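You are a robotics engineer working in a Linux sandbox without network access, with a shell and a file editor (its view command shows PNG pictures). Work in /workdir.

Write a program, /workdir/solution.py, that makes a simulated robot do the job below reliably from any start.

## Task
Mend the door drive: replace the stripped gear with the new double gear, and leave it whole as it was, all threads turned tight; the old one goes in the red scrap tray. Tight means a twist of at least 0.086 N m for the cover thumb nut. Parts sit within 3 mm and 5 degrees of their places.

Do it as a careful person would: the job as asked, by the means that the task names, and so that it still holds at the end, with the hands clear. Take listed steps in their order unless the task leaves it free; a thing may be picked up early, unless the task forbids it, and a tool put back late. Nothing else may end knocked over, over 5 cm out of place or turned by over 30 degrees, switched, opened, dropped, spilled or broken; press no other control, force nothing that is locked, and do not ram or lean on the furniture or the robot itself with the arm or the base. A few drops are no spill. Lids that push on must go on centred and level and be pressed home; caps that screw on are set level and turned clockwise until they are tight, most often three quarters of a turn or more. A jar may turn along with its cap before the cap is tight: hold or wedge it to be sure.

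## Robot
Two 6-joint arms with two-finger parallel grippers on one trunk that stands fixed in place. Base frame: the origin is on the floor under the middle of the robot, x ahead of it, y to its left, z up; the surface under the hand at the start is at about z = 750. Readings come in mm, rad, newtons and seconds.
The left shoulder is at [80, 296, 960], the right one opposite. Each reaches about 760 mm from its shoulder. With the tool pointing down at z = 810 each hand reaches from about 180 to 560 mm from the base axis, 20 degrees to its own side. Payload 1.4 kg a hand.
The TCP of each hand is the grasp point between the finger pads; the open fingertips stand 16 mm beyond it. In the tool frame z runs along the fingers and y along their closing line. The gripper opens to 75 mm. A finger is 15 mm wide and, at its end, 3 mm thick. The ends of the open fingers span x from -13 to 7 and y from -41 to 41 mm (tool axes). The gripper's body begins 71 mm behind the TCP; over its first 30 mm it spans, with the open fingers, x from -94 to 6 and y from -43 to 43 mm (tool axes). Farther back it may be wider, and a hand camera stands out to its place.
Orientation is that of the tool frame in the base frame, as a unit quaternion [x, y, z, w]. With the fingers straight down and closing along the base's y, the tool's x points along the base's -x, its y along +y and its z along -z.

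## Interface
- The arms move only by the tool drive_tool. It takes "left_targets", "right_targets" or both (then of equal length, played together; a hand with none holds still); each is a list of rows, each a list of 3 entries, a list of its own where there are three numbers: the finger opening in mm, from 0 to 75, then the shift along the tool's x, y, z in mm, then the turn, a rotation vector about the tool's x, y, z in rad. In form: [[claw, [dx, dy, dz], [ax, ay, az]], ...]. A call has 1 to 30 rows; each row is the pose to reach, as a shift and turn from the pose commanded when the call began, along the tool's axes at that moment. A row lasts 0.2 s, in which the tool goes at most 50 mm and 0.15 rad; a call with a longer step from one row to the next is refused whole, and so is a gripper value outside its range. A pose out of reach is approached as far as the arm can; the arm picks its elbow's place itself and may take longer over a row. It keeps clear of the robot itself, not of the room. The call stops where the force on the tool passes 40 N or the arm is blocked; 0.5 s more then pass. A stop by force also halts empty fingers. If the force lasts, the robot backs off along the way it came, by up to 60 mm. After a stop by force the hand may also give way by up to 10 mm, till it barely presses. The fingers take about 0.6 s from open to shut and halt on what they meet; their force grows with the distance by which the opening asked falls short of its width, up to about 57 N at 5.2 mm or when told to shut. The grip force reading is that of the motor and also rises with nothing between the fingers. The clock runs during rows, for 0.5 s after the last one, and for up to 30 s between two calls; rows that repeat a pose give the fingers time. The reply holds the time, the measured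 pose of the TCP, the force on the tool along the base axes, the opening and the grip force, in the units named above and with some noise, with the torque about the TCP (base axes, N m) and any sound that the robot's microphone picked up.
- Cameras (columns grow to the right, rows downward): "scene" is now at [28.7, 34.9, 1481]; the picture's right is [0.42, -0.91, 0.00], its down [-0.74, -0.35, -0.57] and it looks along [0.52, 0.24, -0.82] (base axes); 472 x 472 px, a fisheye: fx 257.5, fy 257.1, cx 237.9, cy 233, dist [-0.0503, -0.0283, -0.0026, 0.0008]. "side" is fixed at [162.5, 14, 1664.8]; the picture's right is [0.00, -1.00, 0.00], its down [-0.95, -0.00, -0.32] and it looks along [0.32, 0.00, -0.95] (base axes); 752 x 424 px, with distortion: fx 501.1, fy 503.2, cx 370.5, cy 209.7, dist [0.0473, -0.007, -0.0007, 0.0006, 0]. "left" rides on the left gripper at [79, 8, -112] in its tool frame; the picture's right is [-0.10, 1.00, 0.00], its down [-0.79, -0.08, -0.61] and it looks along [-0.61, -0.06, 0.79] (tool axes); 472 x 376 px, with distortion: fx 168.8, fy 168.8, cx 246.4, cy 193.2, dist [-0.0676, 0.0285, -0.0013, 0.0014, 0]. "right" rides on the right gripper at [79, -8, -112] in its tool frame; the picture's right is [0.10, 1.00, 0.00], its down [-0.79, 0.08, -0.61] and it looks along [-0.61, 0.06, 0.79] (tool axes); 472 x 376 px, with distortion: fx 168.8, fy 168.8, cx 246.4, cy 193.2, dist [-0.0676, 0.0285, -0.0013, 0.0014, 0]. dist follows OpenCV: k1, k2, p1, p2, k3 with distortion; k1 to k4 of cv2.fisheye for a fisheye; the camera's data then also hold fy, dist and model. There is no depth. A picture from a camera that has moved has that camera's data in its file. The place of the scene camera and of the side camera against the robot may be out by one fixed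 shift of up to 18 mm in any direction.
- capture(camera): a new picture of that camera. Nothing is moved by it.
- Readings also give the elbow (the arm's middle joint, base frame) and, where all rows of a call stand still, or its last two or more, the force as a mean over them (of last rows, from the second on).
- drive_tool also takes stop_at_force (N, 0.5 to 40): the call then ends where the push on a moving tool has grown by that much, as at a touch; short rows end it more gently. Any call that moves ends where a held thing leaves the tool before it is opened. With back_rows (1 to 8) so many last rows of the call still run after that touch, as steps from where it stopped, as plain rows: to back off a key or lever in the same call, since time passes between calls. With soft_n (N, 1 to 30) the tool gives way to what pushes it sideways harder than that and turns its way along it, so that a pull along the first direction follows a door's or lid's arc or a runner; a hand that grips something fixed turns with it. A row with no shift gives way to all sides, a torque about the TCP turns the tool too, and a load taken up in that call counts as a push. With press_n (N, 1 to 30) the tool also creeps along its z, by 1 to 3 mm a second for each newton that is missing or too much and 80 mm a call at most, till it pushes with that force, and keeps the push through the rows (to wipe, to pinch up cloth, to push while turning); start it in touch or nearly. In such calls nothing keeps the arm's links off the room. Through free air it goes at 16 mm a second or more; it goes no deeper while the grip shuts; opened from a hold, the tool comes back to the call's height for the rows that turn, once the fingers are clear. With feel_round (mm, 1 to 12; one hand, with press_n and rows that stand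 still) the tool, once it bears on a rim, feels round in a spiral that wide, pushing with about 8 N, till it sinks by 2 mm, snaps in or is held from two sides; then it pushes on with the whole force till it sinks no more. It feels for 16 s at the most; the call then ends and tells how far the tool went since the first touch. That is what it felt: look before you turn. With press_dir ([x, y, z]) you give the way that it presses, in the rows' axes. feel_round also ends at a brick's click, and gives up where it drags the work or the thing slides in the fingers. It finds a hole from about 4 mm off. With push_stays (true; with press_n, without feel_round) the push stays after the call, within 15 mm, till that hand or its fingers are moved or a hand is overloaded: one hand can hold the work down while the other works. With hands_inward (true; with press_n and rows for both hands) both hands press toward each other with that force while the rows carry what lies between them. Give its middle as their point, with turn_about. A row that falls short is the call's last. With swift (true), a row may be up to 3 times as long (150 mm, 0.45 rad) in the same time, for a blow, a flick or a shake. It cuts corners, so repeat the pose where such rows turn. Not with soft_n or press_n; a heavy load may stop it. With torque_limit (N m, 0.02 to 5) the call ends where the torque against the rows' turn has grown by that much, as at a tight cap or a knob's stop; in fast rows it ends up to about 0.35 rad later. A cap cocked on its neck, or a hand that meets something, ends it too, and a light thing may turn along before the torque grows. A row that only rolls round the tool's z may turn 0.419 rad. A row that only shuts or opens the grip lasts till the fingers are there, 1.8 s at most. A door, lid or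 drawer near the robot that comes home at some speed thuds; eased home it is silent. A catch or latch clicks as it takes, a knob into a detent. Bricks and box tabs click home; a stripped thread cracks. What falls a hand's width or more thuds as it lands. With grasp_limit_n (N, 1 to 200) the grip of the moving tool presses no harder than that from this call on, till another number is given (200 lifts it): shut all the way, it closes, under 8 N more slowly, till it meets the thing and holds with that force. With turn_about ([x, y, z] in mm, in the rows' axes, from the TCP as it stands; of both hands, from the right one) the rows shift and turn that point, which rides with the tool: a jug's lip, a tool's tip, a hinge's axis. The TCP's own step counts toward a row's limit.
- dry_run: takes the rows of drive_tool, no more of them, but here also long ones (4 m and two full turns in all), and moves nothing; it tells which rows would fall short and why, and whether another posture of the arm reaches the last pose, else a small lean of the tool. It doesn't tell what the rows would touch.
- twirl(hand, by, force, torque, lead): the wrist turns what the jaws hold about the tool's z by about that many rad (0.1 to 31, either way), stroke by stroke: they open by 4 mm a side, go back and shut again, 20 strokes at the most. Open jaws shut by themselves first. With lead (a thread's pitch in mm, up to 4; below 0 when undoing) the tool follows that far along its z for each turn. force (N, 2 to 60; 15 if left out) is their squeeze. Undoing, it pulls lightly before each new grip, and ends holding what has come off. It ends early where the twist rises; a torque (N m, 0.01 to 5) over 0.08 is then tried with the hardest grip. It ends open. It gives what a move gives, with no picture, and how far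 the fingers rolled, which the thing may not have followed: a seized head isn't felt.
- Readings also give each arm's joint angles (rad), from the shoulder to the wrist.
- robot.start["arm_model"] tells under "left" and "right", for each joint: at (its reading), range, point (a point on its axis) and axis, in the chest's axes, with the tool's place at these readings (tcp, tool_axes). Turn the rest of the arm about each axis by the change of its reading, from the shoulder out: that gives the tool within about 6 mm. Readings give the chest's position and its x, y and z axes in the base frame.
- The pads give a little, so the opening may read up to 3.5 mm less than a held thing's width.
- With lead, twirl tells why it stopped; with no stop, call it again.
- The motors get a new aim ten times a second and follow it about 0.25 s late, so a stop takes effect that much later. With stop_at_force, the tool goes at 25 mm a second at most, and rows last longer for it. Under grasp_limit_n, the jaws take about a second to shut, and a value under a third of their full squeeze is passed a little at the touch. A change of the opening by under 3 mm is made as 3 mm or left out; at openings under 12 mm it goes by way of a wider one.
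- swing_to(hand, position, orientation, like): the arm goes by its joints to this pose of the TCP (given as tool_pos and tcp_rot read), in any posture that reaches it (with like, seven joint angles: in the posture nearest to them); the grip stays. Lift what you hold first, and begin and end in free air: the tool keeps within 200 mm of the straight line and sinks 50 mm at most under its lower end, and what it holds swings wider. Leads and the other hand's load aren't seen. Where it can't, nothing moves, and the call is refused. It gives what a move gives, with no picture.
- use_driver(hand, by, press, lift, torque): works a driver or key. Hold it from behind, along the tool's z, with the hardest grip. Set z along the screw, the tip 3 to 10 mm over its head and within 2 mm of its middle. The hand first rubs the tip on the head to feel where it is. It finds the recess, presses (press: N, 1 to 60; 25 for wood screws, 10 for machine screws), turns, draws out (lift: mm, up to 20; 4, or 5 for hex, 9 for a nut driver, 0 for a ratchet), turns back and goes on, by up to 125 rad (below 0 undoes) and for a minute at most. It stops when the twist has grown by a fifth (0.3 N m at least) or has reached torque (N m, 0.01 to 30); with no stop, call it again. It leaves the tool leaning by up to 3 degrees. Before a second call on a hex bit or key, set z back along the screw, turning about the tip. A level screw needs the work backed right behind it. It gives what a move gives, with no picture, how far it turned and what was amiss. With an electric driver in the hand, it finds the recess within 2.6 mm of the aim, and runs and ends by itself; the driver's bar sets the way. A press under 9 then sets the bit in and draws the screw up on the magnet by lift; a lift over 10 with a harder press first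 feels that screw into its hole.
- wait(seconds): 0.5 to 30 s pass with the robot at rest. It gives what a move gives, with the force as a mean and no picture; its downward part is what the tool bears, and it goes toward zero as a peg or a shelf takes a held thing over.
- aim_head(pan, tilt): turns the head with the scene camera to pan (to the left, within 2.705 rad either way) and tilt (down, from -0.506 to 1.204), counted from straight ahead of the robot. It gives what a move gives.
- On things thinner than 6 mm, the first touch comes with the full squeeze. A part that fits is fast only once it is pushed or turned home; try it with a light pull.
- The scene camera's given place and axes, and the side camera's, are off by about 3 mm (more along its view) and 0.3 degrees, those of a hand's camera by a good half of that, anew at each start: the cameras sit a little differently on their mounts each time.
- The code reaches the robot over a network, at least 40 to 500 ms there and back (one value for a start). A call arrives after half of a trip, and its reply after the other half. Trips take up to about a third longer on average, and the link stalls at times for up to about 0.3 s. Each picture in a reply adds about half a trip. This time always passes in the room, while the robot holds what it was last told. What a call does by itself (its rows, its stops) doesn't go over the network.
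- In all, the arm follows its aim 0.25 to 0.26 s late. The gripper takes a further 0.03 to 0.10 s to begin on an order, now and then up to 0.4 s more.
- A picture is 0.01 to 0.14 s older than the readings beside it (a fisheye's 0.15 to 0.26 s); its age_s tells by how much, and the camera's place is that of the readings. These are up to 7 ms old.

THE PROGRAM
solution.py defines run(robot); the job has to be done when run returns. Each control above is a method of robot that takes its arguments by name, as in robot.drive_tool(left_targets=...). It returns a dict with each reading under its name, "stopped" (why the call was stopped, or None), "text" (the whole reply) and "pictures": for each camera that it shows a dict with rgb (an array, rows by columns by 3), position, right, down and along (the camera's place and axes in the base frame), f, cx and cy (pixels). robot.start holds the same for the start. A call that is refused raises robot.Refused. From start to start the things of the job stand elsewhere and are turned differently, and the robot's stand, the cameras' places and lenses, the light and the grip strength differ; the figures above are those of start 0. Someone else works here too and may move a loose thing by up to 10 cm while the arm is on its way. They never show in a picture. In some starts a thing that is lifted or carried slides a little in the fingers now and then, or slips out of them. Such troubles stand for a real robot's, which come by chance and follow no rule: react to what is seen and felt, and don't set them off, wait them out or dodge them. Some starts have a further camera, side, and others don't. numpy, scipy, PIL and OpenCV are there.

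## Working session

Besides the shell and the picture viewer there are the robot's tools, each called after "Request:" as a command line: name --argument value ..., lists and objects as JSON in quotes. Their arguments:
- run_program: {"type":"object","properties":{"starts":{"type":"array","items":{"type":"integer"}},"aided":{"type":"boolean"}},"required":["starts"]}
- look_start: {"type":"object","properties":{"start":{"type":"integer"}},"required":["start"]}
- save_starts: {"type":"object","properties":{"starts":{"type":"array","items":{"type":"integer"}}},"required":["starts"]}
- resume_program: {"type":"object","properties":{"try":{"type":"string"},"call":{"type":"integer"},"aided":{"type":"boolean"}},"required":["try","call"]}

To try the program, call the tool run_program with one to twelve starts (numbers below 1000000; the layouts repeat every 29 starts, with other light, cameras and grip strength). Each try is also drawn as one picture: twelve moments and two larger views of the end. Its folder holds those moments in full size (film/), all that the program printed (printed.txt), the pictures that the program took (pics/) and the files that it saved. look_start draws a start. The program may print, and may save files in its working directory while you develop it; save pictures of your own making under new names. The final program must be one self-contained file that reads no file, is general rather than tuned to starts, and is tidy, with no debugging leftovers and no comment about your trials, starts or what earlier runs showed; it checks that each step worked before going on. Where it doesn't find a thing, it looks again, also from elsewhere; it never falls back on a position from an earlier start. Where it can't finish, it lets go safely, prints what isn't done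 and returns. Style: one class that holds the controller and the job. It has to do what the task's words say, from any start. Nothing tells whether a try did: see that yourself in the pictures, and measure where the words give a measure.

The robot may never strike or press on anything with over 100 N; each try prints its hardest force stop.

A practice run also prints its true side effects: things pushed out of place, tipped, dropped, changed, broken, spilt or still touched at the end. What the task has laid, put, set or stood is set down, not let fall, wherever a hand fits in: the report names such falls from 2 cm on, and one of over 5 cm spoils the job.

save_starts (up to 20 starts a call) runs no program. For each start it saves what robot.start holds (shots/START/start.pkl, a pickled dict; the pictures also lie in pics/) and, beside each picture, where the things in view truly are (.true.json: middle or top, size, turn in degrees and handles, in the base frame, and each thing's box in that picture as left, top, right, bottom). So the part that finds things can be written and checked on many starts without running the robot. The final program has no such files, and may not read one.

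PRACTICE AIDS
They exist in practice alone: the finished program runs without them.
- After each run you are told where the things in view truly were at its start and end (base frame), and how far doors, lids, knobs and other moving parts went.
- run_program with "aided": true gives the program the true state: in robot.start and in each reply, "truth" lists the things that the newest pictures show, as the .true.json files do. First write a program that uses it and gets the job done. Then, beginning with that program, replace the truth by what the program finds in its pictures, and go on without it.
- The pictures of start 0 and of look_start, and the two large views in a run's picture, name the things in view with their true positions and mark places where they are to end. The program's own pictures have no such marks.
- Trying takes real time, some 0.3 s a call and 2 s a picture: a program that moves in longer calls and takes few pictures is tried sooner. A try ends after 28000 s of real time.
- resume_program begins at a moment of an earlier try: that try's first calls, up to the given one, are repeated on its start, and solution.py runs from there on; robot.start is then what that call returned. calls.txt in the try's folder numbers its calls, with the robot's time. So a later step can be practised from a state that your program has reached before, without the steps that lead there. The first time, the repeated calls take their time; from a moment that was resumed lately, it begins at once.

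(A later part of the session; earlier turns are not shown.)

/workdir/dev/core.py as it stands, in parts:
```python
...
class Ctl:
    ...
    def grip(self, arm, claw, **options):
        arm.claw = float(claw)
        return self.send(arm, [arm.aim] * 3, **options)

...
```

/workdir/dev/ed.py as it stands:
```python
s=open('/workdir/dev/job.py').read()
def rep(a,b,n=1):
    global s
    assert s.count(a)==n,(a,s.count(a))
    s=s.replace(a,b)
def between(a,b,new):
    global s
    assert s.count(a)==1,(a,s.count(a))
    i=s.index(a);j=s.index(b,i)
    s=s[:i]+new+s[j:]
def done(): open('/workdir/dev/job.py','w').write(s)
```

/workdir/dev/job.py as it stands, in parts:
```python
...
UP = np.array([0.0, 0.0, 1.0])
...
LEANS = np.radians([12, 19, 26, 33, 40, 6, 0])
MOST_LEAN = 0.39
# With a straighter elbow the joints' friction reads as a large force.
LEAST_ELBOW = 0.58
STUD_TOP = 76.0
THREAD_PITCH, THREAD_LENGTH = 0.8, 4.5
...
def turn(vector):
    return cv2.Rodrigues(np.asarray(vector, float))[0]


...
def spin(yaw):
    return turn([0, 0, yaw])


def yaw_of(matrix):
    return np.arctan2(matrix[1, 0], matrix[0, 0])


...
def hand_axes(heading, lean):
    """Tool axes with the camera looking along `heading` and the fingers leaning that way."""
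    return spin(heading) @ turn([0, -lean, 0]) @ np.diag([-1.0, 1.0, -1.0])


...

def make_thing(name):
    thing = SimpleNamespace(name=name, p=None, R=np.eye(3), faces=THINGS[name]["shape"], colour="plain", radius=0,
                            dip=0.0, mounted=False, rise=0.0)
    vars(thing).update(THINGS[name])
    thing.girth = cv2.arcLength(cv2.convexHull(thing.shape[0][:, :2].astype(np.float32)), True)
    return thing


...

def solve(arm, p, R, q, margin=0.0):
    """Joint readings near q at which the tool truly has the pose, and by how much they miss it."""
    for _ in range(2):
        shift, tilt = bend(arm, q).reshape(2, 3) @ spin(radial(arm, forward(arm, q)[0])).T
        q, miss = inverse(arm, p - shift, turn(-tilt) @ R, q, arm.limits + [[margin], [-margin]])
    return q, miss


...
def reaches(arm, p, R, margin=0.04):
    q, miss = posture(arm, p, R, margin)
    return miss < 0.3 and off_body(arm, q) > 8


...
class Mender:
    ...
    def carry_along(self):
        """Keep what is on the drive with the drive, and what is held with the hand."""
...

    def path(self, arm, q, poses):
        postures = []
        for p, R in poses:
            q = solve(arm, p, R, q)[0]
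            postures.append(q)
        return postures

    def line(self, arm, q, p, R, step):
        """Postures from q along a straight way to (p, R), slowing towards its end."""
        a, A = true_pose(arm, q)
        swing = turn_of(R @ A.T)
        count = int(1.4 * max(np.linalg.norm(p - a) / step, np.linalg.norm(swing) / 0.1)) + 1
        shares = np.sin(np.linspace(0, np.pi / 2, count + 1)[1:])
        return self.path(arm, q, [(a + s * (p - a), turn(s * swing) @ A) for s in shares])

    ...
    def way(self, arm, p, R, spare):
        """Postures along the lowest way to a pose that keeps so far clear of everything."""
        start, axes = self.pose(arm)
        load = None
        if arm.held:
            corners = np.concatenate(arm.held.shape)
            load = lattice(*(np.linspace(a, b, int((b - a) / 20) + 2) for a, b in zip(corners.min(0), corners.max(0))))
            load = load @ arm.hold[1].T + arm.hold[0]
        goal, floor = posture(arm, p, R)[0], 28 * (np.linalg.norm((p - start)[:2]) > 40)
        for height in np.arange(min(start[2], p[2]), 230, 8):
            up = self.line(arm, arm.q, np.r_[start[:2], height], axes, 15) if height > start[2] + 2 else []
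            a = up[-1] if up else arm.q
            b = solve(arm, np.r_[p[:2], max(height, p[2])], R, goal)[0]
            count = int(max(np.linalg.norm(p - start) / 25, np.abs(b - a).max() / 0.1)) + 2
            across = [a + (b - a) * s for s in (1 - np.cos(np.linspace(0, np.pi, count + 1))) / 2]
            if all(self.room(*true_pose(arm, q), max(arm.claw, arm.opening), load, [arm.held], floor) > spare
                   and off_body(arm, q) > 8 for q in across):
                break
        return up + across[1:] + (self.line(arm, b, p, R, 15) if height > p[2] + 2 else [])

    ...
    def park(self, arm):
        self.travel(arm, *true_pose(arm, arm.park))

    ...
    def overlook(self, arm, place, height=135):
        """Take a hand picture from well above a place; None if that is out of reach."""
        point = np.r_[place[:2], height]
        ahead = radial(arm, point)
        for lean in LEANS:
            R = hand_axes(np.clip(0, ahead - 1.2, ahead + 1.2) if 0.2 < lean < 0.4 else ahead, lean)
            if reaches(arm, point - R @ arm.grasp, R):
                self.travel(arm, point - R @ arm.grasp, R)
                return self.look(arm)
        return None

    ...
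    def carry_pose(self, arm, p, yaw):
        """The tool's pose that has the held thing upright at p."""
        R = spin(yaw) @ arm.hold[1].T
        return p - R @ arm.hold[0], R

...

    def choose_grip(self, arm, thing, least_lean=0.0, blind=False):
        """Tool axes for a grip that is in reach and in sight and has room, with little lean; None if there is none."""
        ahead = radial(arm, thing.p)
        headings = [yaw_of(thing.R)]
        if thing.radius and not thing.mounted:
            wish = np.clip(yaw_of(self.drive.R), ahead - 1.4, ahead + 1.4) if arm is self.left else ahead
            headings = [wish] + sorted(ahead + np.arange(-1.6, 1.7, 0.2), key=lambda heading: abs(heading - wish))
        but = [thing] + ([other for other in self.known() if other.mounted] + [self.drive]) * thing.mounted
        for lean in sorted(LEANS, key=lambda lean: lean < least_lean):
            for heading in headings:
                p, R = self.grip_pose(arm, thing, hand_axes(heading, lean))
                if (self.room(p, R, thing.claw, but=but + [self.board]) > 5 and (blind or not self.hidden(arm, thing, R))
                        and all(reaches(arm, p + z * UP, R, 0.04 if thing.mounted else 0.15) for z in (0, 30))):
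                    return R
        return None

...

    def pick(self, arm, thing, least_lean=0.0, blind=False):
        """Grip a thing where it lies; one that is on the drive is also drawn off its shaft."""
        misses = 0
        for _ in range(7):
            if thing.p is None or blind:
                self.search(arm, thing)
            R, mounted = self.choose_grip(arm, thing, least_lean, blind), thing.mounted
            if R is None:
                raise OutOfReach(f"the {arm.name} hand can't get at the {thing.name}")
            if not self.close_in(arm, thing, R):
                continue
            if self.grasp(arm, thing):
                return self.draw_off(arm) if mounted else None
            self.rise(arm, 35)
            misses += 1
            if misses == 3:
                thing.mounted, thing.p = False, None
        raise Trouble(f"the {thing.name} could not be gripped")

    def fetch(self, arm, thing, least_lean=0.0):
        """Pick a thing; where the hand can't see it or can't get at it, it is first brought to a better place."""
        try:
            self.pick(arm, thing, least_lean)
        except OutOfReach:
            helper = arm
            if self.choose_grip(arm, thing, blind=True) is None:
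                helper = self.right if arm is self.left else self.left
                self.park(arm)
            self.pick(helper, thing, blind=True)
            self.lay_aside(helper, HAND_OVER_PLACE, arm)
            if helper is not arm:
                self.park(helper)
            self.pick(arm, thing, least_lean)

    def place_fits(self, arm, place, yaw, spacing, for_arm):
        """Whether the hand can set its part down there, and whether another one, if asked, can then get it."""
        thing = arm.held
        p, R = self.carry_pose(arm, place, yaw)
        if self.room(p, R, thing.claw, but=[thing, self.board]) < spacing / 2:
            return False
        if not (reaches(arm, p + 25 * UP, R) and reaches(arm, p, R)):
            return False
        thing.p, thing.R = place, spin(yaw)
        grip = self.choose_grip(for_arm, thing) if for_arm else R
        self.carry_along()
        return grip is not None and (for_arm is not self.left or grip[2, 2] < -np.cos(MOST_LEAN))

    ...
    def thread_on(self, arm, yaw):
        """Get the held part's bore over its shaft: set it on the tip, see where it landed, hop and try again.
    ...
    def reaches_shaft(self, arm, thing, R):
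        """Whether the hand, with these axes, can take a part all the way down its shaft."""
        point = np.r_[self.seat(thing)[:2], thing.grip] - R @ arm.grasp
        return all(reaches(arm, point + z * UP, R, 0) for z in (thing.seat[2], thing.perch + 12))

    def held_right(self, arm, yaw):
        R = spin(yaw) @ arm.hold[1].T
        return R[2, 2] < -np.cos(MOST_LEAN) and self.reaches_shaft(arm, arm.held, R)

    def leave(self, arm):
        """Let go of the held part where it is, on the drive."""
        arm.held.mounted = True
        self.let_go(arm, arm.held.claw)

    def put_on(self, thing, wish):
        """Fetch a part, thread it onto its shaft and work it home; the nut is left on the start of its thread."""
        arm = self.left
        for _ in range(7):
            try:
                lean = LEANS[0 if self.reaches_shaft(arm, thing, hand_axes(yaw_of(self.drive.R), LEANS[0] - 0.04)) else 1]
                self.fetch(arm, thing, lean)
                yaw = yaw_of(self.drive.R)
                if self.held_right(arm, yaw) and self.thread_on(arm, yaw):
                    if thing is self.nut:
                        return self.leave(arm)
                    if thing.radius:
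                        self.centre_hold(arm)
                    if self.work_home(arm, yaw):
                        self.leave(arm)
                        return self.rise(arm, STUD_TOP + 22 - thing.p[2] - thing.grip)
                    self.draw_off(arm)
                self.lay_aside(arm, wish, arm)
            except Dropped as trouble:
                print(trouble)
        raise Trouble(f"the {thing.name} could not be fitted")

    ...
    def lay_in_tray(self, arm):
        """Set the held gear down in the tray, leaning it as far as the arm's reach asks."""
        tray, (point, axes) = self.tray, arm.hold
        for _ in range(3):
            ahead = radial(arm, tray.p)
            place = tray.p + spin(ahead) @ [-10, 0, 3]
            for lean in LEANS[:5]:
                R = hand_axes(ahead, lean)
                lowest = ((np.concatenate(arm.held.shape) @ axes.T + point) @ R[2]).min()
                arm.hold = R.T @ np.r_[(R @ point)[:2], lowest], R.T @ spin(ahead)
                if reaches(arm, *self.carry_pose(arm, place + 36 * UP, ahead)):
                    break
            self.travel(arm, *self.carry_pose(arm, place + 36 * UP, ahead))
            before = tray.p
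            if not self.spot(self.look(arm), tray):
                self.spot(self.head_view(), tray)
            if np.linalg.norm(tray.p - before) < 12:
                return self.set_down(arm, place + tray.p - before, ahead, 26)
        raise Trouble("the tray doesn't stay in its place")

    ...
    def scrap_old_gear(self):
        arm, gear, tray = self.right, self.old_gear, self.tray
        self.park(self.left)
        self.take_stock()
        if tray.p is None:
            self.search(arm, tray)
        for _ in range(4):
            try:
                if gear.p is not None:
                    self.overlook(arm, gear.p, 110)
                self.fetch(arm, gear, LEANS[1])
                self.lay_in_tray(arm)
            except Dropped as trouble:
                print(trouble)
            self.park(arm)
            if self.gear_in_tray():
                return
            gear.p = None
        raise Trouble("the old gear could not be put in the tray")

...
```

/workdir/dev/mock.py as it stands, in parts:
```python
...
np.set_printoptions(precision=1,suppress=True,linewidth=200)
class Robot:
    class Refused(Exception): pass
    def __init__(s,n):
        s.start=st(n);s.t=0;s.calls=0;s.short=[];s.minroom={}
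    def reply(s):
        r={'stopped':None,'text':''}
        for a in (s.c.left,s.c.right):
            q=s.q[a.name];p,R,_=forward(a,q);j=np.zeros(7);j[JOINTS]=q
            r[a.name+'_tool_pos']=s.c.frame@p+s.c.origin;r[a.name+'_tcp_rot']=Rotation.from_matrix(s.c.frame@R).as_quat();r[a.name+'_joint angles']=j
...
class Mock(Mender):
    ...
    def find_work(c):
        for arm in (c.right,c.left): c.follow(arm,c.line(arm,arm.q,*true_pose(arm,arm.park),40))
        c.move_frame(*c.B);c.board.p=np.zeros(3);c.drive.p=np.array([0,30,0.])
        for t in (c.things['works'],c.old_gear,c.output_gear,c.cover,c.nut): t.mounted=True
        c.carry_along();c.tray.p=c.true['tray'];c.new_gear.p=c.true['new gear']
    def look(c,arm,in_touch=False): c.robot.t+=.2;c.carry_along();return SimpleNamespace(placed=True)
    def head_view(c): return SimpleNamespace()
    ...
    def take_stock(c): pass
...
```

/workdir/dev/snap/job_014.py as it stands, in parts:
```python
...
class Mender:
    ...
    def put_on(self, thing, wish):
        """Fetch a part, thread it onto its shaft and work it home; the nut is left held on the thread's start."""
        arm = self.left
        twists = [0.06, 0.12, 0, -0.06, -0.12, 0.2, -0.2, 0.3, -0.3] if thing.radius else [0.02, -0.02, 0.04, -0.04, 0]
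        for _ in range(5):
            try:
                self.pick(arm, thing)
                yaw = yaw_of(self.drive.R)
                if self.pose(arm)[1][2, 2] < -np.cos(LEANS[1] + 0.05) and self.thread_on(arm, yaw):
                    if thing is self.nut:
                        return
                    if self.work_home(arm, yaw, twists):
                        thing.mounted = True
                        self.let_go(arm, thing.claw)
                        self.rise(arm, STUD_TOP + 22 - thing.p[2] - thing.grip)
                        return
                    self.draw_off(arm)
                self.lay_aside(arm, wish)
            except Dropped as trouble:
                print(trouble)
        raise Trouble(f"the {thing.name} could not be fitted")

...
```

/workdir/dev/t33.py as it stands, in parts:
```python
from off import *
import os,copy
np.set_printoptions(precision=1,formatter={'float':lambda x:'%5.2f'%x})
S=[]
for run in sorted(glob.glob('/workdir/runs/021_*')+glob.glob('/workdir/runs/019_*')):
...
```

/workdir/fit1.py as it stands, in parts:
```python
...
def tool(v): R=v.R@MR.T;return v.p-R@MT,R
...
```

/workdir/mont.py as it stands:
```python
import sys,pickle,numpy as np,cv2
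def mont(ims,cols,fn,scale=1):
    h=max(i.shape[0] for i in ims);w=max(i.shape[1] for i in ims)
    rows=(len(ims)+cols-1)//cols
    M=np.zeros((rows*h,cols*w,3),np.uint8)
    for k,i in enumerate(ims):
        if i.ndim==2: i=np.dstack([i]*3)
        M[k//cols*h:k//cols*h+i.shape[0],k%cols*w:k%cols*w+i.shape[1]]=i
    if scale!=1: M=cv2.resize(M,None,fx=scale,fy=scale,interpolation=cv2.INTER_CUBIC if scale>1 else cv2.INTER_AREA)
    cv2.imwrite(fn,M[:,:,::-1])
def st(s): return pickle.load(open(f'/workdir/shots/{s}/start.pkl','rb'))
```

```bash
cd /workdir/dev; python - <<'EOF'
s=open('mock.py').read()
s=s.replace("        c.carry_along();c.tray.p=","        for a in(c.left,c.right): a.bend_mean=np.array([-8*abs(PITCH)/.13,0,0,0,PITCH,0])\n        c.carry_along();c.tray.p=")
s=s.replace("class Robot:","import os\nPITCH=float(os.environ.get('PITCH',0))\nclass Robot:")
s=s.replace("c.robot.t+=.2;c.carry_along()","c.robot.t+=.2;c.carry_along()")
open('mock.py','w').write(s)
EOF
export OMP_NUM_THREADS=1 OPENBLAS_NUM_THREADS=1; (PITCH=0.13 python mock.py 16 26 3 15 24 21 17 20 18 9 > /tmp/m1.txt 2>&1 &) ; PITCH=-0.13 python mock.py 16 26 3 15 24 21 17 20 18 9 > /tmp/m2.txt 2>&1; sleep 15; for f in 1 2; do grep -v "room {}" /tmp/m$f.txt | sed -E 's/ calls [0-9]+ cpu [0-9]+//; s/np.float64//g' | cut -c1-330; echo; done
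```

```text
16 t 762 new [  2. 117.] nut h-0.0 l12 @-141,23 cov h-0.0 l12 @8,-79 out h-0.0 l12 @-141,83 old h-0.0 l12 @131,-65 new h0.4 l26 @-219,75 new h0.2 l12 out h0.0 l12 cov h-0.0 l12 nut h0.0 l12 old h2.2 l19 @209,53
    room {('take off the nut', 'old gear'): 1.0, ('take off the cover', 'old gear'): 0.2, ('take out the outpu', 'old gear'): 2.8, ('fit the new gear', 'leaflet'): 3.4, ('fit the output gea', 'new gear'): 3.3, ('put the stripped g', 'tray'): 4.2}
26 t 740 new [ 32. -46.] nut h-0.0 l12 @-141,23 cov h-0.0 l12 @-92,-79 out h-0.0 l12 @-141,83 old h-0.0 l12 @111,-65 new h-0.0 l12 out h0.0 l12 cov h0.0 l12 nut h0.0 l12 old h2.2 l19 @209,53
    room {('take off the nut', 'old gear'): 1.0, ('take off the cover', 'old gear'): 0.2, ('take out the outpu', 'old gear'): 0.5, ('fit the output gea', 'new gear'): 3.3, ('put the stripped g', 'tray'): 4.5}
3 t 733 new [-140.   -2.] nut h-0.0 l12 @-141,63 cov h-0.0 l12 @8,-79 out h-0.0 l12 @-201,83 old h-0.0 l12 @-129,-75 new h-0.0 l12 out h0.0 l12 cov h-0.0 l12 nut h-0.0 l12 old h2.6 l19 @208,52
    room {('take off the nut', 'old gear'): 1.5, ('take off the cover', 'old gear'): 1.2, ('take out the outpu', 'old gear'): 3.9, ('fit the output gea', 'new gear'): 3.7, ('put the stripped g', 'tray'): 0.0}
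15 t 736 new [-222.7   17.7] nut h-0.0 l12 @-141,23 cov h-0.0 l12 @8,-79 out h-0.0 l12 @-141,83 old h-0.0 l12 @-129,-65 new h-0.0 l12 out h-0.0 l12 cov h-0.0 l12 nut h-0.0 l12 old h1.7 l19 @201,53
    room {('take off the nut', 'old gear'): 0.2, ('put the stripped g', 'tray'): 5.0}
24 t 736 new [-247.5   75. ] nut h-0.0 l12 @-141,23 cov h-0.0 l12 @8,-79 out h-0.0 l12 @-141,83 old h-0.0 l12 @-129,-65 new h-0.0 l12 out h-0.0 l12 cov h-0.0 l12 nut h-0.0 l12 old h1.7 l19 @201,53
    room {('take off the nut', 'old gear'): 0.2, ('put the stripped g', 'tray'): 5.0}
21 t 735 new [-251.    62.9] nut h-0.0 l12 @-141,23 cov h-0.0 l12 @8,-79 out h-0.0 l12 @-141,83 old h-0.0 l12 @-129,-65 new h-0.0 l12 out h-0.0 l12 cov h-0.0 l12 nut h-0.0 l12 old h1.8 l19 @200,53
    room {('take off the nut', 'old gear'): 0.7}
17 t 808 new [-176.1  -24.7] nut h-0.0 l12 @-131,43 cov h-0.0 l12 @8,-79 out h-0.0 l12 @-191,83 old h-0.0 l12 @131,-65 new h-2.6 l33 @121,15 new h-0.0 l12 out h-0.3 l12 cov h-0.0 l12 nut h-0.0 l12 old h1.4 l19 @202,52
    room {('take off the nut', 'old gear'): 3.1, ('take out the outpu', 'old gear'): 2.2, ('put the stripped g', 'tray'): 3.1}
20 t 374 new [-195.2  -11.3] nut h-0.0 l12 @-131,43 cov h-0.0 l12 @8,-79 out h-0.0 l12 @-191,83 old h-0.0 l12 @131,-65 new h0.7 l0 @-149,-35
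    Stopped: the left hand can't get at the new gear.
Not done: fit the new gear; fit the output gear; fit the cover; screw the nut tight; put the stripped gear in the tray.

    room {('take off the nut', 'cover'): 0.0, ('take off the nut', 'output gear'): 0.0, ('take off the nut', 'old gear'): 3.1, ('take off the cover', 'output gear'): 3.4, ('take out the outpu', 'old gear'): 2.2}
18 t 741 new [  0.7 120.9] nut h-0.0 l12 @-141,23 cov h-0.0 l12 @8,-79 out h-0.0 l12 @-141,83 old h-0.0 l12 @-129,-65 new h1.1 l12 out h-0.0 l12 cov h-0.0 l12 nut h-0.0 l12 old h1.8 l19 @202,53
    room {('take off the nut', 'old gear'): 1.0, ('take out the outpu', 'old gear'): 3.0, ('fit the new gear', 'leaflet'): -3.6, ('put the stripped g', 'tray'): 5.4}
9 t 727 new [-50.2 -53. ] nut h-0.0 l12 @-141,23 cov h-0.0 l12 @78,-79 out h-0.0 l12 @-171,83 old h-0.0 l12 @-129,-65 new h-0.0 l12 out h-0.0 l12 cov h-0.0 l12 nut h-0.0 l12 old h1.9 l19 @202,53
    room {('take off the nut', 'old gear'): 1.4, ('take out the outpu', 'old gear'): 2.4, ('put the stripped g', 'tray'): 3.0}

16 t 546 new [  2. 117.] nut h0.1 l26 @-141,23 cov h-0.0 l33 @8,-79 out h-0.0 l33 @-201,53 old h-0.0 l33 @231,-85 new h0.8 l40 @-199,-25 new h0.1 l19 @-199,-25 new h0.1 l19 @-199,-25 new h0.1 l19 @-199,-25 new h0.1 l19 @-199,-25 new h0.1 l19 @-199,-25 new h0.1 l19 @-199,-25
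    Stopped: the new gear could not be fitted.
Not done: fit the new gear; fit the output gear; fit the cover; screw the nut tight; put the stripped gear in the tray.

    room {('take off the nut', 'cover'): 0.0, ('take off the nut', 'output gear'): 0.0, ('take off the nut', 'old gear'): 2.2, ('take off the cover', 'output gear'): 5.9, ('take out the outpu', 'old gear'): 0.8, ('fit the new gear', 'leaflet'): 1.4}
26 t 543 new [ 32. -46.] nut h0.1 l26 @-141,23 cov h-0.0 l33 @-92,-79 out h-0.0 l33 @-201,53 old h-0.0 l33 @131,-65 new h-0.0 l19 @-219,-25 new h0.2 l19 @-219,-25 new h0.2 l19 @-219,-25 new h0.2 l19 @-219,-25 new h0.2 l19 @-219,-25 new h0.2 l19 @-219,-25 new h0.2 l19 @-219,-25
    Stopped: the new gear could not be fitted.
Not done: fit the new gear; fit the output gear; fit the cover; screw the nut tight; put the stripped gear in the tray.

    room {('take off the nut', 'cover'): 0.0, ('take off the nut', 'output gear'): 0.0, ('take off the nut', 'old gear'): 2.2, ('take off the cover', 'output gear'): 5.9, ('take out the outpu', 'old gear'): 3.3}
3 t 1052 new [-140.   -2.] nut h-0.0 l19 @-161,63 cov h-0.0 l19 @8,-79 out h-0.0 l19 @-221,83 old h-0.0 l12 @-129,-75 new h-0.0 l19 out h0.1 l19 @-221,83 out h0.1 l19 @-221,83 out h0.1 l19 @-221,83 out h0.1 l19 @-221,83 out h0.1 l19 @-221,83 out h0.1 l19 @-221,83 out h0.1 l19 @-221,83
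    Stopped: the output gear could not be fitted.
Not done: fit the output gear; fit the cover; screw the nut tight; put the stripped gear in the tray.

    room {('take off the nut', 'cover'): 0.0, ('take off the nut', 'output gear'): 0.0, ('take off the nut', 'old gear'): 3.5, ('take out the outpu', 'old gear'): 0.0}
15 t 1085 new [-222.7   17.7] nut h-0.0 l19 @-141,23 cov h-0.0 l19 @8,-79 out h-0.0 l19 @-141,83 old h-0.0 l12 @-129,-65 new h-0.0 l12 @-219,75 new h-0.0 l12 @-219,75 new h-0.0 l12 @-219,75 new h-0.0 l12 @-219,75 new h-0.0 l12 @-219,75 new h-0.0 l12 @-219,75 new h-0.0 l12 @-219,75
    Stopped: the new gear could not be fitted.
Not done: fit the new gear; fit the output gear; fit the cover; screw the nut tight; put the stripped gear in the tray.

    room {('take off the nut', 'cover'): 0.0, ('take off the nut', 'output gear'): 0.0, ('take off the nut', 'old gear'): 0.7, ('take out the outpu', 'old gear'): 3.5}
24 t 1094 new [-247.5   75. ] nut h-0.0 l19 @-141,23 cov h-0.0 l19 @8,-79 out h-0.0 l19 @-141,83 old h-0.0 l12 @-129,-65 new h-0.0 l19 out h-0.0 l19 @-141,83 out h-0.0 l19 @-141,83 out h-0.0 l19 @-141,83 out h-0.0 l19 @-141,83 out h-0.0 l19 @-141,83 out h-0.0 l19 @-141,83 out h-0.0 l19 @-141,83
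    Stopped: the output gear could not be fitted.
Not done: fit the output gear; fit the cover; screw the nut tight; put the stripped gear in the tray.

    room {('take off the nut', 'cover'): 0.0, ('take off the nut', 'output gear'): 0.0, ('take off the nut', 'old gear'): 0.7, ('take out the outpu', 'old gear'): 3.4}
21 t 861 new [-251.    62.9] nut h-0.0 l19 @-141,23 cov h-0.0 l19 @8,-79 out h-0.0 l19 @-141,83 old h-0.0 l12 @-129,-65 new h-0.0 l12 out h-0.0 l19 cov h-0.0 l19 nut h-0.0 l19 old h1.8 l19 @200,53
    room {('take off the nut', 'old gear'): 1.2, ('take out the outpu', 'old gear'): 3.7, ('fit the output gea', 'new gear'): 5.7, ('put the stripped g', 'tray'): 4.3}
17 t 733 new [-176.1  -24.7] nut h-0.0 l12 @-131,33 cov h-0.0 l12 @8,-79 out h-0.0 l12 @-181,83 old h-0.0 l12 @-109,-65 new h-0.0 l0 out h-0.0 l12 cov h-0.0 l12 nut h-0.0 l12 old h2.3 l19 @202,52
    room {('take out the outpu', 'old gear'): 0.1, ('fit the output gea', 'new gear'): 5.2, ('put the stripped g', 'tray'): 3.4}
20 t 814 new [-195.2  -11.3] nut h-0.0 l12 @-131,23 cov h-0.0 l12 @8,-79 out h-0.0 l12 @-161,83 old h-0.0 l12 @-119,-65 new h0.5 l6 @-189,5 new h-1.0 l33 @131,-55 new h-0.0 l19 out h-0.0 l12 cov h-0.0 l12 nut h-0.0 l12 old h-2.9 l19 @202,52
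    room {('take out the outpu', 'old gear'): 0.1, ('fit the output gea', 'new gear'): 5.5, ('put the stripped g', 'tray'): 3.6, ('put the stripped g', 'cover'): 5.2}
18 t 787 new [  0.7 120.9] nut h-0.0 l12 @-141,23 cov h-0.0 l12 @8,-79 out h-0.0 l12 @-141,83 old h-0.0 l12 @-129,-65 new h-0.0 l19 out h-0.0 l12 cov h-0.0 l12 nut h-0.0 l12 old h1.8 l19 @202,53
    room {('take off the nut', 'old gear'): 4.1, ('take off the cover', 'old gear'): 3.2, ('take out the outpu', 'old gear'): 0.0, ('fit the new gear', 'leaflet'): 1.3, ('fit the output gea', 'new gear'): 4.5}
9 t 742 new [-50.2 -53. ] nut h-0.0 l12 @-141,23 cov h-0.0 l12 @-182,-39 out h-0.0 l12 @-141,83 old h-0.0 l12 @31,-65 new h-0.0 l12 out h-0.0 l12 cov h0.0 l12 nut h-0.0 l12 old h1.5 l19 @202,53
    room {('take off the cover', 'old gear'): 2.2, ('take out the outpu', 'old gear'): 4.2, ('fit the output gea', 'new gear'): 4.9, ('put the stripped g', 'tray'): 6.0}
```

```bash
cd /workdir/dev; cat > /tmp/e.py <<'EOF'
from ed import *
rep("# With a straighter elbow the joints' friction reads as a large force.\nLEAST_ELBOW = 0.58\n","# The straighter the elbow, the larger the force that the joints' friction reads as.\nLEAST_ELBOW, EASY_ELBOW = 0.38, 0.65\n")
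rep('''def solve(arm, p, R, q, margin=0.0):
    """Joint readings near q at which the tool truly has the pose, and by how much they miss it."""
''','''def solve(arm, p, R, q, margin=0.0, elbow=0.0):
    """Joint readings near q at which the tool truly has the pose, and by how much they miss it."""
    limits = arm.limits + [[margin], [-margin]]
    limits[0, 2] = max(limits[0, 2], elbow)
''')
rep("q, arm.limits + [[margin], [-margin]])","q, limits)")
rep('''    def path(self, arm, q, poses):
        postures = []
        for p, R in poses:
            q = solve(arm, p, R, q)[0]''','''    def path(self, arm, q, poses, elbow=0.0):
        postures = []
        for p, R in poses:
            q = solve(arm, p, R, q, elbow=elbow)[0]''')
rep("def line(self, arm, q, p, R, step):","def line(self, arm, q, p, R, step, elbow=0.0):")
rep("turn(s * swing) @ A) for s in shares])","turn(s * swing) @ A) for s in shares], elbow)")
rep('''        for height in np.arange(min(start[2], p[2]), 230, 8):
            up = self.line(arm, arm.q, np.r_[start[:2], height], axes, 15) if height > start[2] + 2 else []
''','''        first, last = min(arm.q[2], EASY_ELBOW), min(goal[2], EASY_ELBOW)
        for height in np.arange(min(start[2], p[2]), 230, 8):
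            up = self.line(arm, arm.q, np.r_[start[:2], height], axes, 15, first) if height > start[2] + 2 else []
''')
rep("R, goal)[0]\n            count","R, goal, elbow=last)[0]\n            count")
rep("(self.line(arm, b, p, R, 15) if","(self.line(arm, b, p, R, 15, last) if")
rep("if reaches(arm, point - R @ arm.grasp, R):","if reaches(arm, point - R @ arm.grasp, R, 0.15):")
rep("if reaches(arm, *self.carry_pose(arm, place + 36 * UP, ahead)):","if reaches(arm, *self.carry_pose(arm, place + 36 * UP, ahead), 0.2):")
rep("dip=0.0, mounted=False","dip=0.0, lean=0.0, mounted=False")
rep('''    def choose_grip(self, arm, thing, least_lean=0.0, blind=False):
        """Tool axes for a grip that is in reach and in sight and has room, with little lean; None if there is none."""''','''    def choose_grip(self, arm, thing, blind=False):
        """Tool axes for a grip that is in reach and in sight and has room, or None; with the thing's lean if it can."""''')
rep("lean < least_lean","lean < thing.lean")
rep("def pick(self, arm, thing, least_lean=0.0, blind=False):","def pick(self, arm, thing, blind=False):")
rep("self.choose_grip(arm, thing, least_lean, blind)","self.choose_grip(arm, thing, blind)")
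rep("def fetch(self, arm, thing, least_lean=0.0):","def fetch(self, arm, thing):")
rep("self.pick(arm, thing, least_lean)","self.pick(arm, thing)",2)
rep("(for_arm is not self.left or grip[2, 2] < -np.cos(MOST_LEAN))","(for_arm is not self.left or abs(lean_of(grip) - thing.lean) < 0.05)")
rep('''def make_thing(name):''','''def lean_of(tool):
    return np.arccos(np.clip(-tool[2, 2], -1, 1))


def make_thing(name):''')
between('    def held_right(self, arm, yaw):','    def leave(self, arm):','''    def fitting_lean(self, arm, thing, slack=0.04):
        """The least lean with which the hand gets a part to its shaft, even if it leans less by `slack`."""
        yaw = yaw_of(self.drive.R)
        return next((lean for lean in LEANS[:3] if self.reaches_shaft(arm, thing, hand_axes(yaw, lean - slack))), LEANS[3])

''')
between('''        arm = self.left
        for _ in range(7):
            try:
                lean =''','''                    if thing is self.nut:
                        return self.leave''','''        arm, slack = self.left, 0.04
        for _ in range(7):
            try:
                thing.lean = self.fitting_lean(arm, thing, slack)
                self.fetch(arm, thing)
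                yaw = yaw_of(self.drive.R)
                R = spin(yaw) @ arm.hold[1].T
                if not self.reaches_shaft(arm, thing, R):
                    slack += 0.06 * (lean_of(R) > thing.lean - 0.06)
                    thing.lean = self.fitting_lean(arm, thing, slack)
                elif lean_of(R) < max(MOST_LEAN, thing.lean + 0.06) and self.thread_on(arm, yaw):
''')
rep('''        self.park(self.left)
        self.take_stock()''','''        gear.lean = LEANS[1]
        self.park(self.left)
        self.take_stock()''')
rep("self.fetch(arm, gear, LEANS[1])","self.fetch(arm, gear)")
rep("dip=0.0, lean=0.0,","dip=0.0, lean=LEANS[0],")
done()
EOF
PYTHONPATH=. python /tmp/e.py; cat > mk.sh <<'EOF'
export OMP_NUM_THREADS=1 OPENBLAS_NUM_THREADS=1; a=$1;b=$2;shift;shift
PITCH=$a python mock.py "$@" > /tmp/m1.txt 2>&1 &
PITCH=$b python mock.py "$@" > /tmp/m2.txt 2>&1; wait
for f in 1 2; do grep -v "^    room\|^Not done\|^$" /tmp/m$f.txt | sed -E 's/ calls [0-9]+ cpu [0-9]+//; s/np.float64//g; s/ h-?0.0//g; s/ new \[[^]]*\]//' | cut -c1-260; echo; done
EOF
bash mk.sh -0.06 -0.13 16 26 3 15 24 21 17 20 18 9
```

```text
16 t 977 nut l12 @-141,23 cov l12 @8,-79 out l12 @-141,83 old l12 @131,-65 new h0.6 l33 @-209,45 new h0.2 l12 @-209,45 new h0.2 l12 @-209,45 new h0.2 l12 @-209,45 new h0.2 l12 @-209,45 new h0.2 l12 @-209,45 new h0.2 l12 @-209,45
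    Stopped: the new gear could not be fitted.
26 t 1050 nut l12 @-141,23 cov l12 @-92,-79 out l12 @-151,83 old l12 @111,-65 new l12 @-219,75 new h0.2 l12 @-219,75 new h0.2 l12 @-219,75 new h0.2 l12 @-219,75 new h0.2 l12 @-219,75 new h0.2 l12 @-219,75 new h0.2 l12 @-219,75
    Stopped: the new gear could not be fitted.
3 t 1018 nut l12 @-141,73 cov l12 @8,-79 out l12 @-201,83 old l12 @-129,-75 new l12 out l12 @-201,83 out l12 @-201,83 out l12 @-201,83 out l12 @-201,83 out l12 @-201,83 out l12 @-201,83 out l12 @-201,83
    Stopped: the output gear could not be fitted.
15 t 1040 nut l12 @-141,23 cov l12 @8,-79 out l12 @-141,83 old l12 @-129,-65 new l12 out l12 @-141,83 out l12 @-141,83 out l12 @-141,83 out l12 @-141,83 out l12 @-141,83 out l12 @-141,83 out l12 @-141,83
    Stopped: the output gear could not be fitted.
24 t 1041 nut l12 @-141,23 cov l12 @8,-79 out l12 @-141,83 old l12 @-129,-65 new l12 out l12 @-141,83 out l12 @-141,83 out l12 @-141,83 out l12 @-141,83 out l12 @-141,83 out l12 @-141,83 out l12 @-141,83
    Stopped: the output gear could not be fitted.
21 t 1029 nut l12 @-141,23 cov l12 @8,-79 out l12 @-141,83 old l12 @-129,-65 new l12 out l12 @-141,83 out l12 @-141,83 out l12 @-141,83 out l12 @-141,83 out l12 @-141,83 out l12 @-141,83 out l12 @-141,83
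    Stopped: the output gear could not be fitted.
17 t 764 nut l12 @-131,33 cov l12 @8,-79 out l12 @-181,83 old l12 @131,-65 new h0.4 l6 @-139,-25 new h-0.4 l12 out l12 cov l12 nut l12 old h1.3 l19 @202,52
20 t 772 nut l12 @-131,23 cov l12 @8,-79 out l12 @-161,83 old l12 @131,-65 new h0.7 l6 @-229,65 new h-0.6 l12 out l12 cov l12 nut l12 old h1.3 l19 @202,52
18 t 732 nut l12 @-141,23 cov l12 @8,-79 out l12 @-141,83 old l12 @-129,-65 new l12 out l12 cov l12 nut l12 old h1.8 l19 @202,53
9 t 735 nut l12 @-141,23 cov l12 @78,-79 out l12 @-141,83 old l12 @-129,-65 new l12 out l12 cov l12 nut l12 old h1.8 l19 @202,53

16 t 1003 nut h0.2 l19 @-141,23 cov l26 @8,-79 out l26 @-201,53 old l26 @131,-65 new h1.0 l33 @-199,-25 new h0.1 l26 @-199,-25 new h0.1 l26 @-199,-25 new h0.1 l26 @-199,-25 new h0.1 l26 @-199,-25 new h0.1 l26 @-199,-25 new h0.1 l26 @-199,-25
    Stopped: the new gear could not be fitted.
26 t 1073 nut h0.2 l19 @-141,23 cov l26 @-92,-79 out l26 @-201,53 old l26 @111,-65 new l26 @-219,-25 new h0.2 l26 @-219,-25 new h0.2 l26 @-219,-25 new h0.2 l26 @-219,-25 new h0.2 l26 @-219,-25 new h0.2 l26 @-219,-25 new h0.2 l26 @-219,-25
    Stopped: the new gear could not be fitted.
3 t 1266 nut h0.2 l12 @-191,53 cov l12 @8,-79 out l12 @-251,83 old l12 @-129,-75 new l12 out h0.1 l19 @-141,-7 out l19 cov l12 @8,-79 cov l12 @8,-79 cov l12 @8,-79 cov l12 @8,-79 cov l12 @8,-79 cov l12 @8,-79 cov l12 @8,-79
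    Stopped: the cover could not be fitted.
15 t 1064 nut l19 @-141,23 cov l19 @8,-79 out l19 @-141,83 old l12 @-129,-65 new l12 @-219,75 new l12 @-219,75 new l12 @-219,75 new l12 @-219,75 new l12 @-219,75 new l12 @-219,75 new l12 @-219,75
    Stopped: the new gear could not be fitted.
24 t 1064 nut l19 @-141,23 cov l19 @8,-79 out l19 @-141,83 old l12 @-129,-65 new l12 @-219,75 new l12 @-219,75 new l12 @-219,75 new l12 @-219,75 new l12 @-219,75 new l12 @-219,75 new l12 @-219,75
    Stopped: the new gear could not be fitted.
21 t 849 nut l19 @-141,23 cov l12 @8,-79 out l12 @-141,83 old l12 @-129,-65 new l12 out l19 cov l19 nut l19 old h1.8 l19 @200,53
17 t 733 nut l12 @-131,33 cov l12 @8,-79 out l12 @-181,83 old l12 @-109,-65 new l0 out l12 cov l12 nut l12 old h2.3 l19 @202,52
20 t 406 nut l12 @-131,23 cov l12 @8,-79 out l12 @-161,83 old l12 @-119,-65 new h0.5 l6 @-189,5 new h-1.0 l33 @131,-55
    Stopped: there is no clear place for the new gear.
18 t 787 nut l12 @-141,23 cov l12 @8,-79 out l12 @-141,83 old l12 @-129,-65 new l19 out l12 cov l12 nut l12 old h1.8 l19 @202,53
9 t 742 nut l12 @-141,23 cov l12 @-182,-39 out l12 @-141,83 old l12 @31,-65 new l12 out l12 cov l12 nut l12 old h1.5 l19 @202,53
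```

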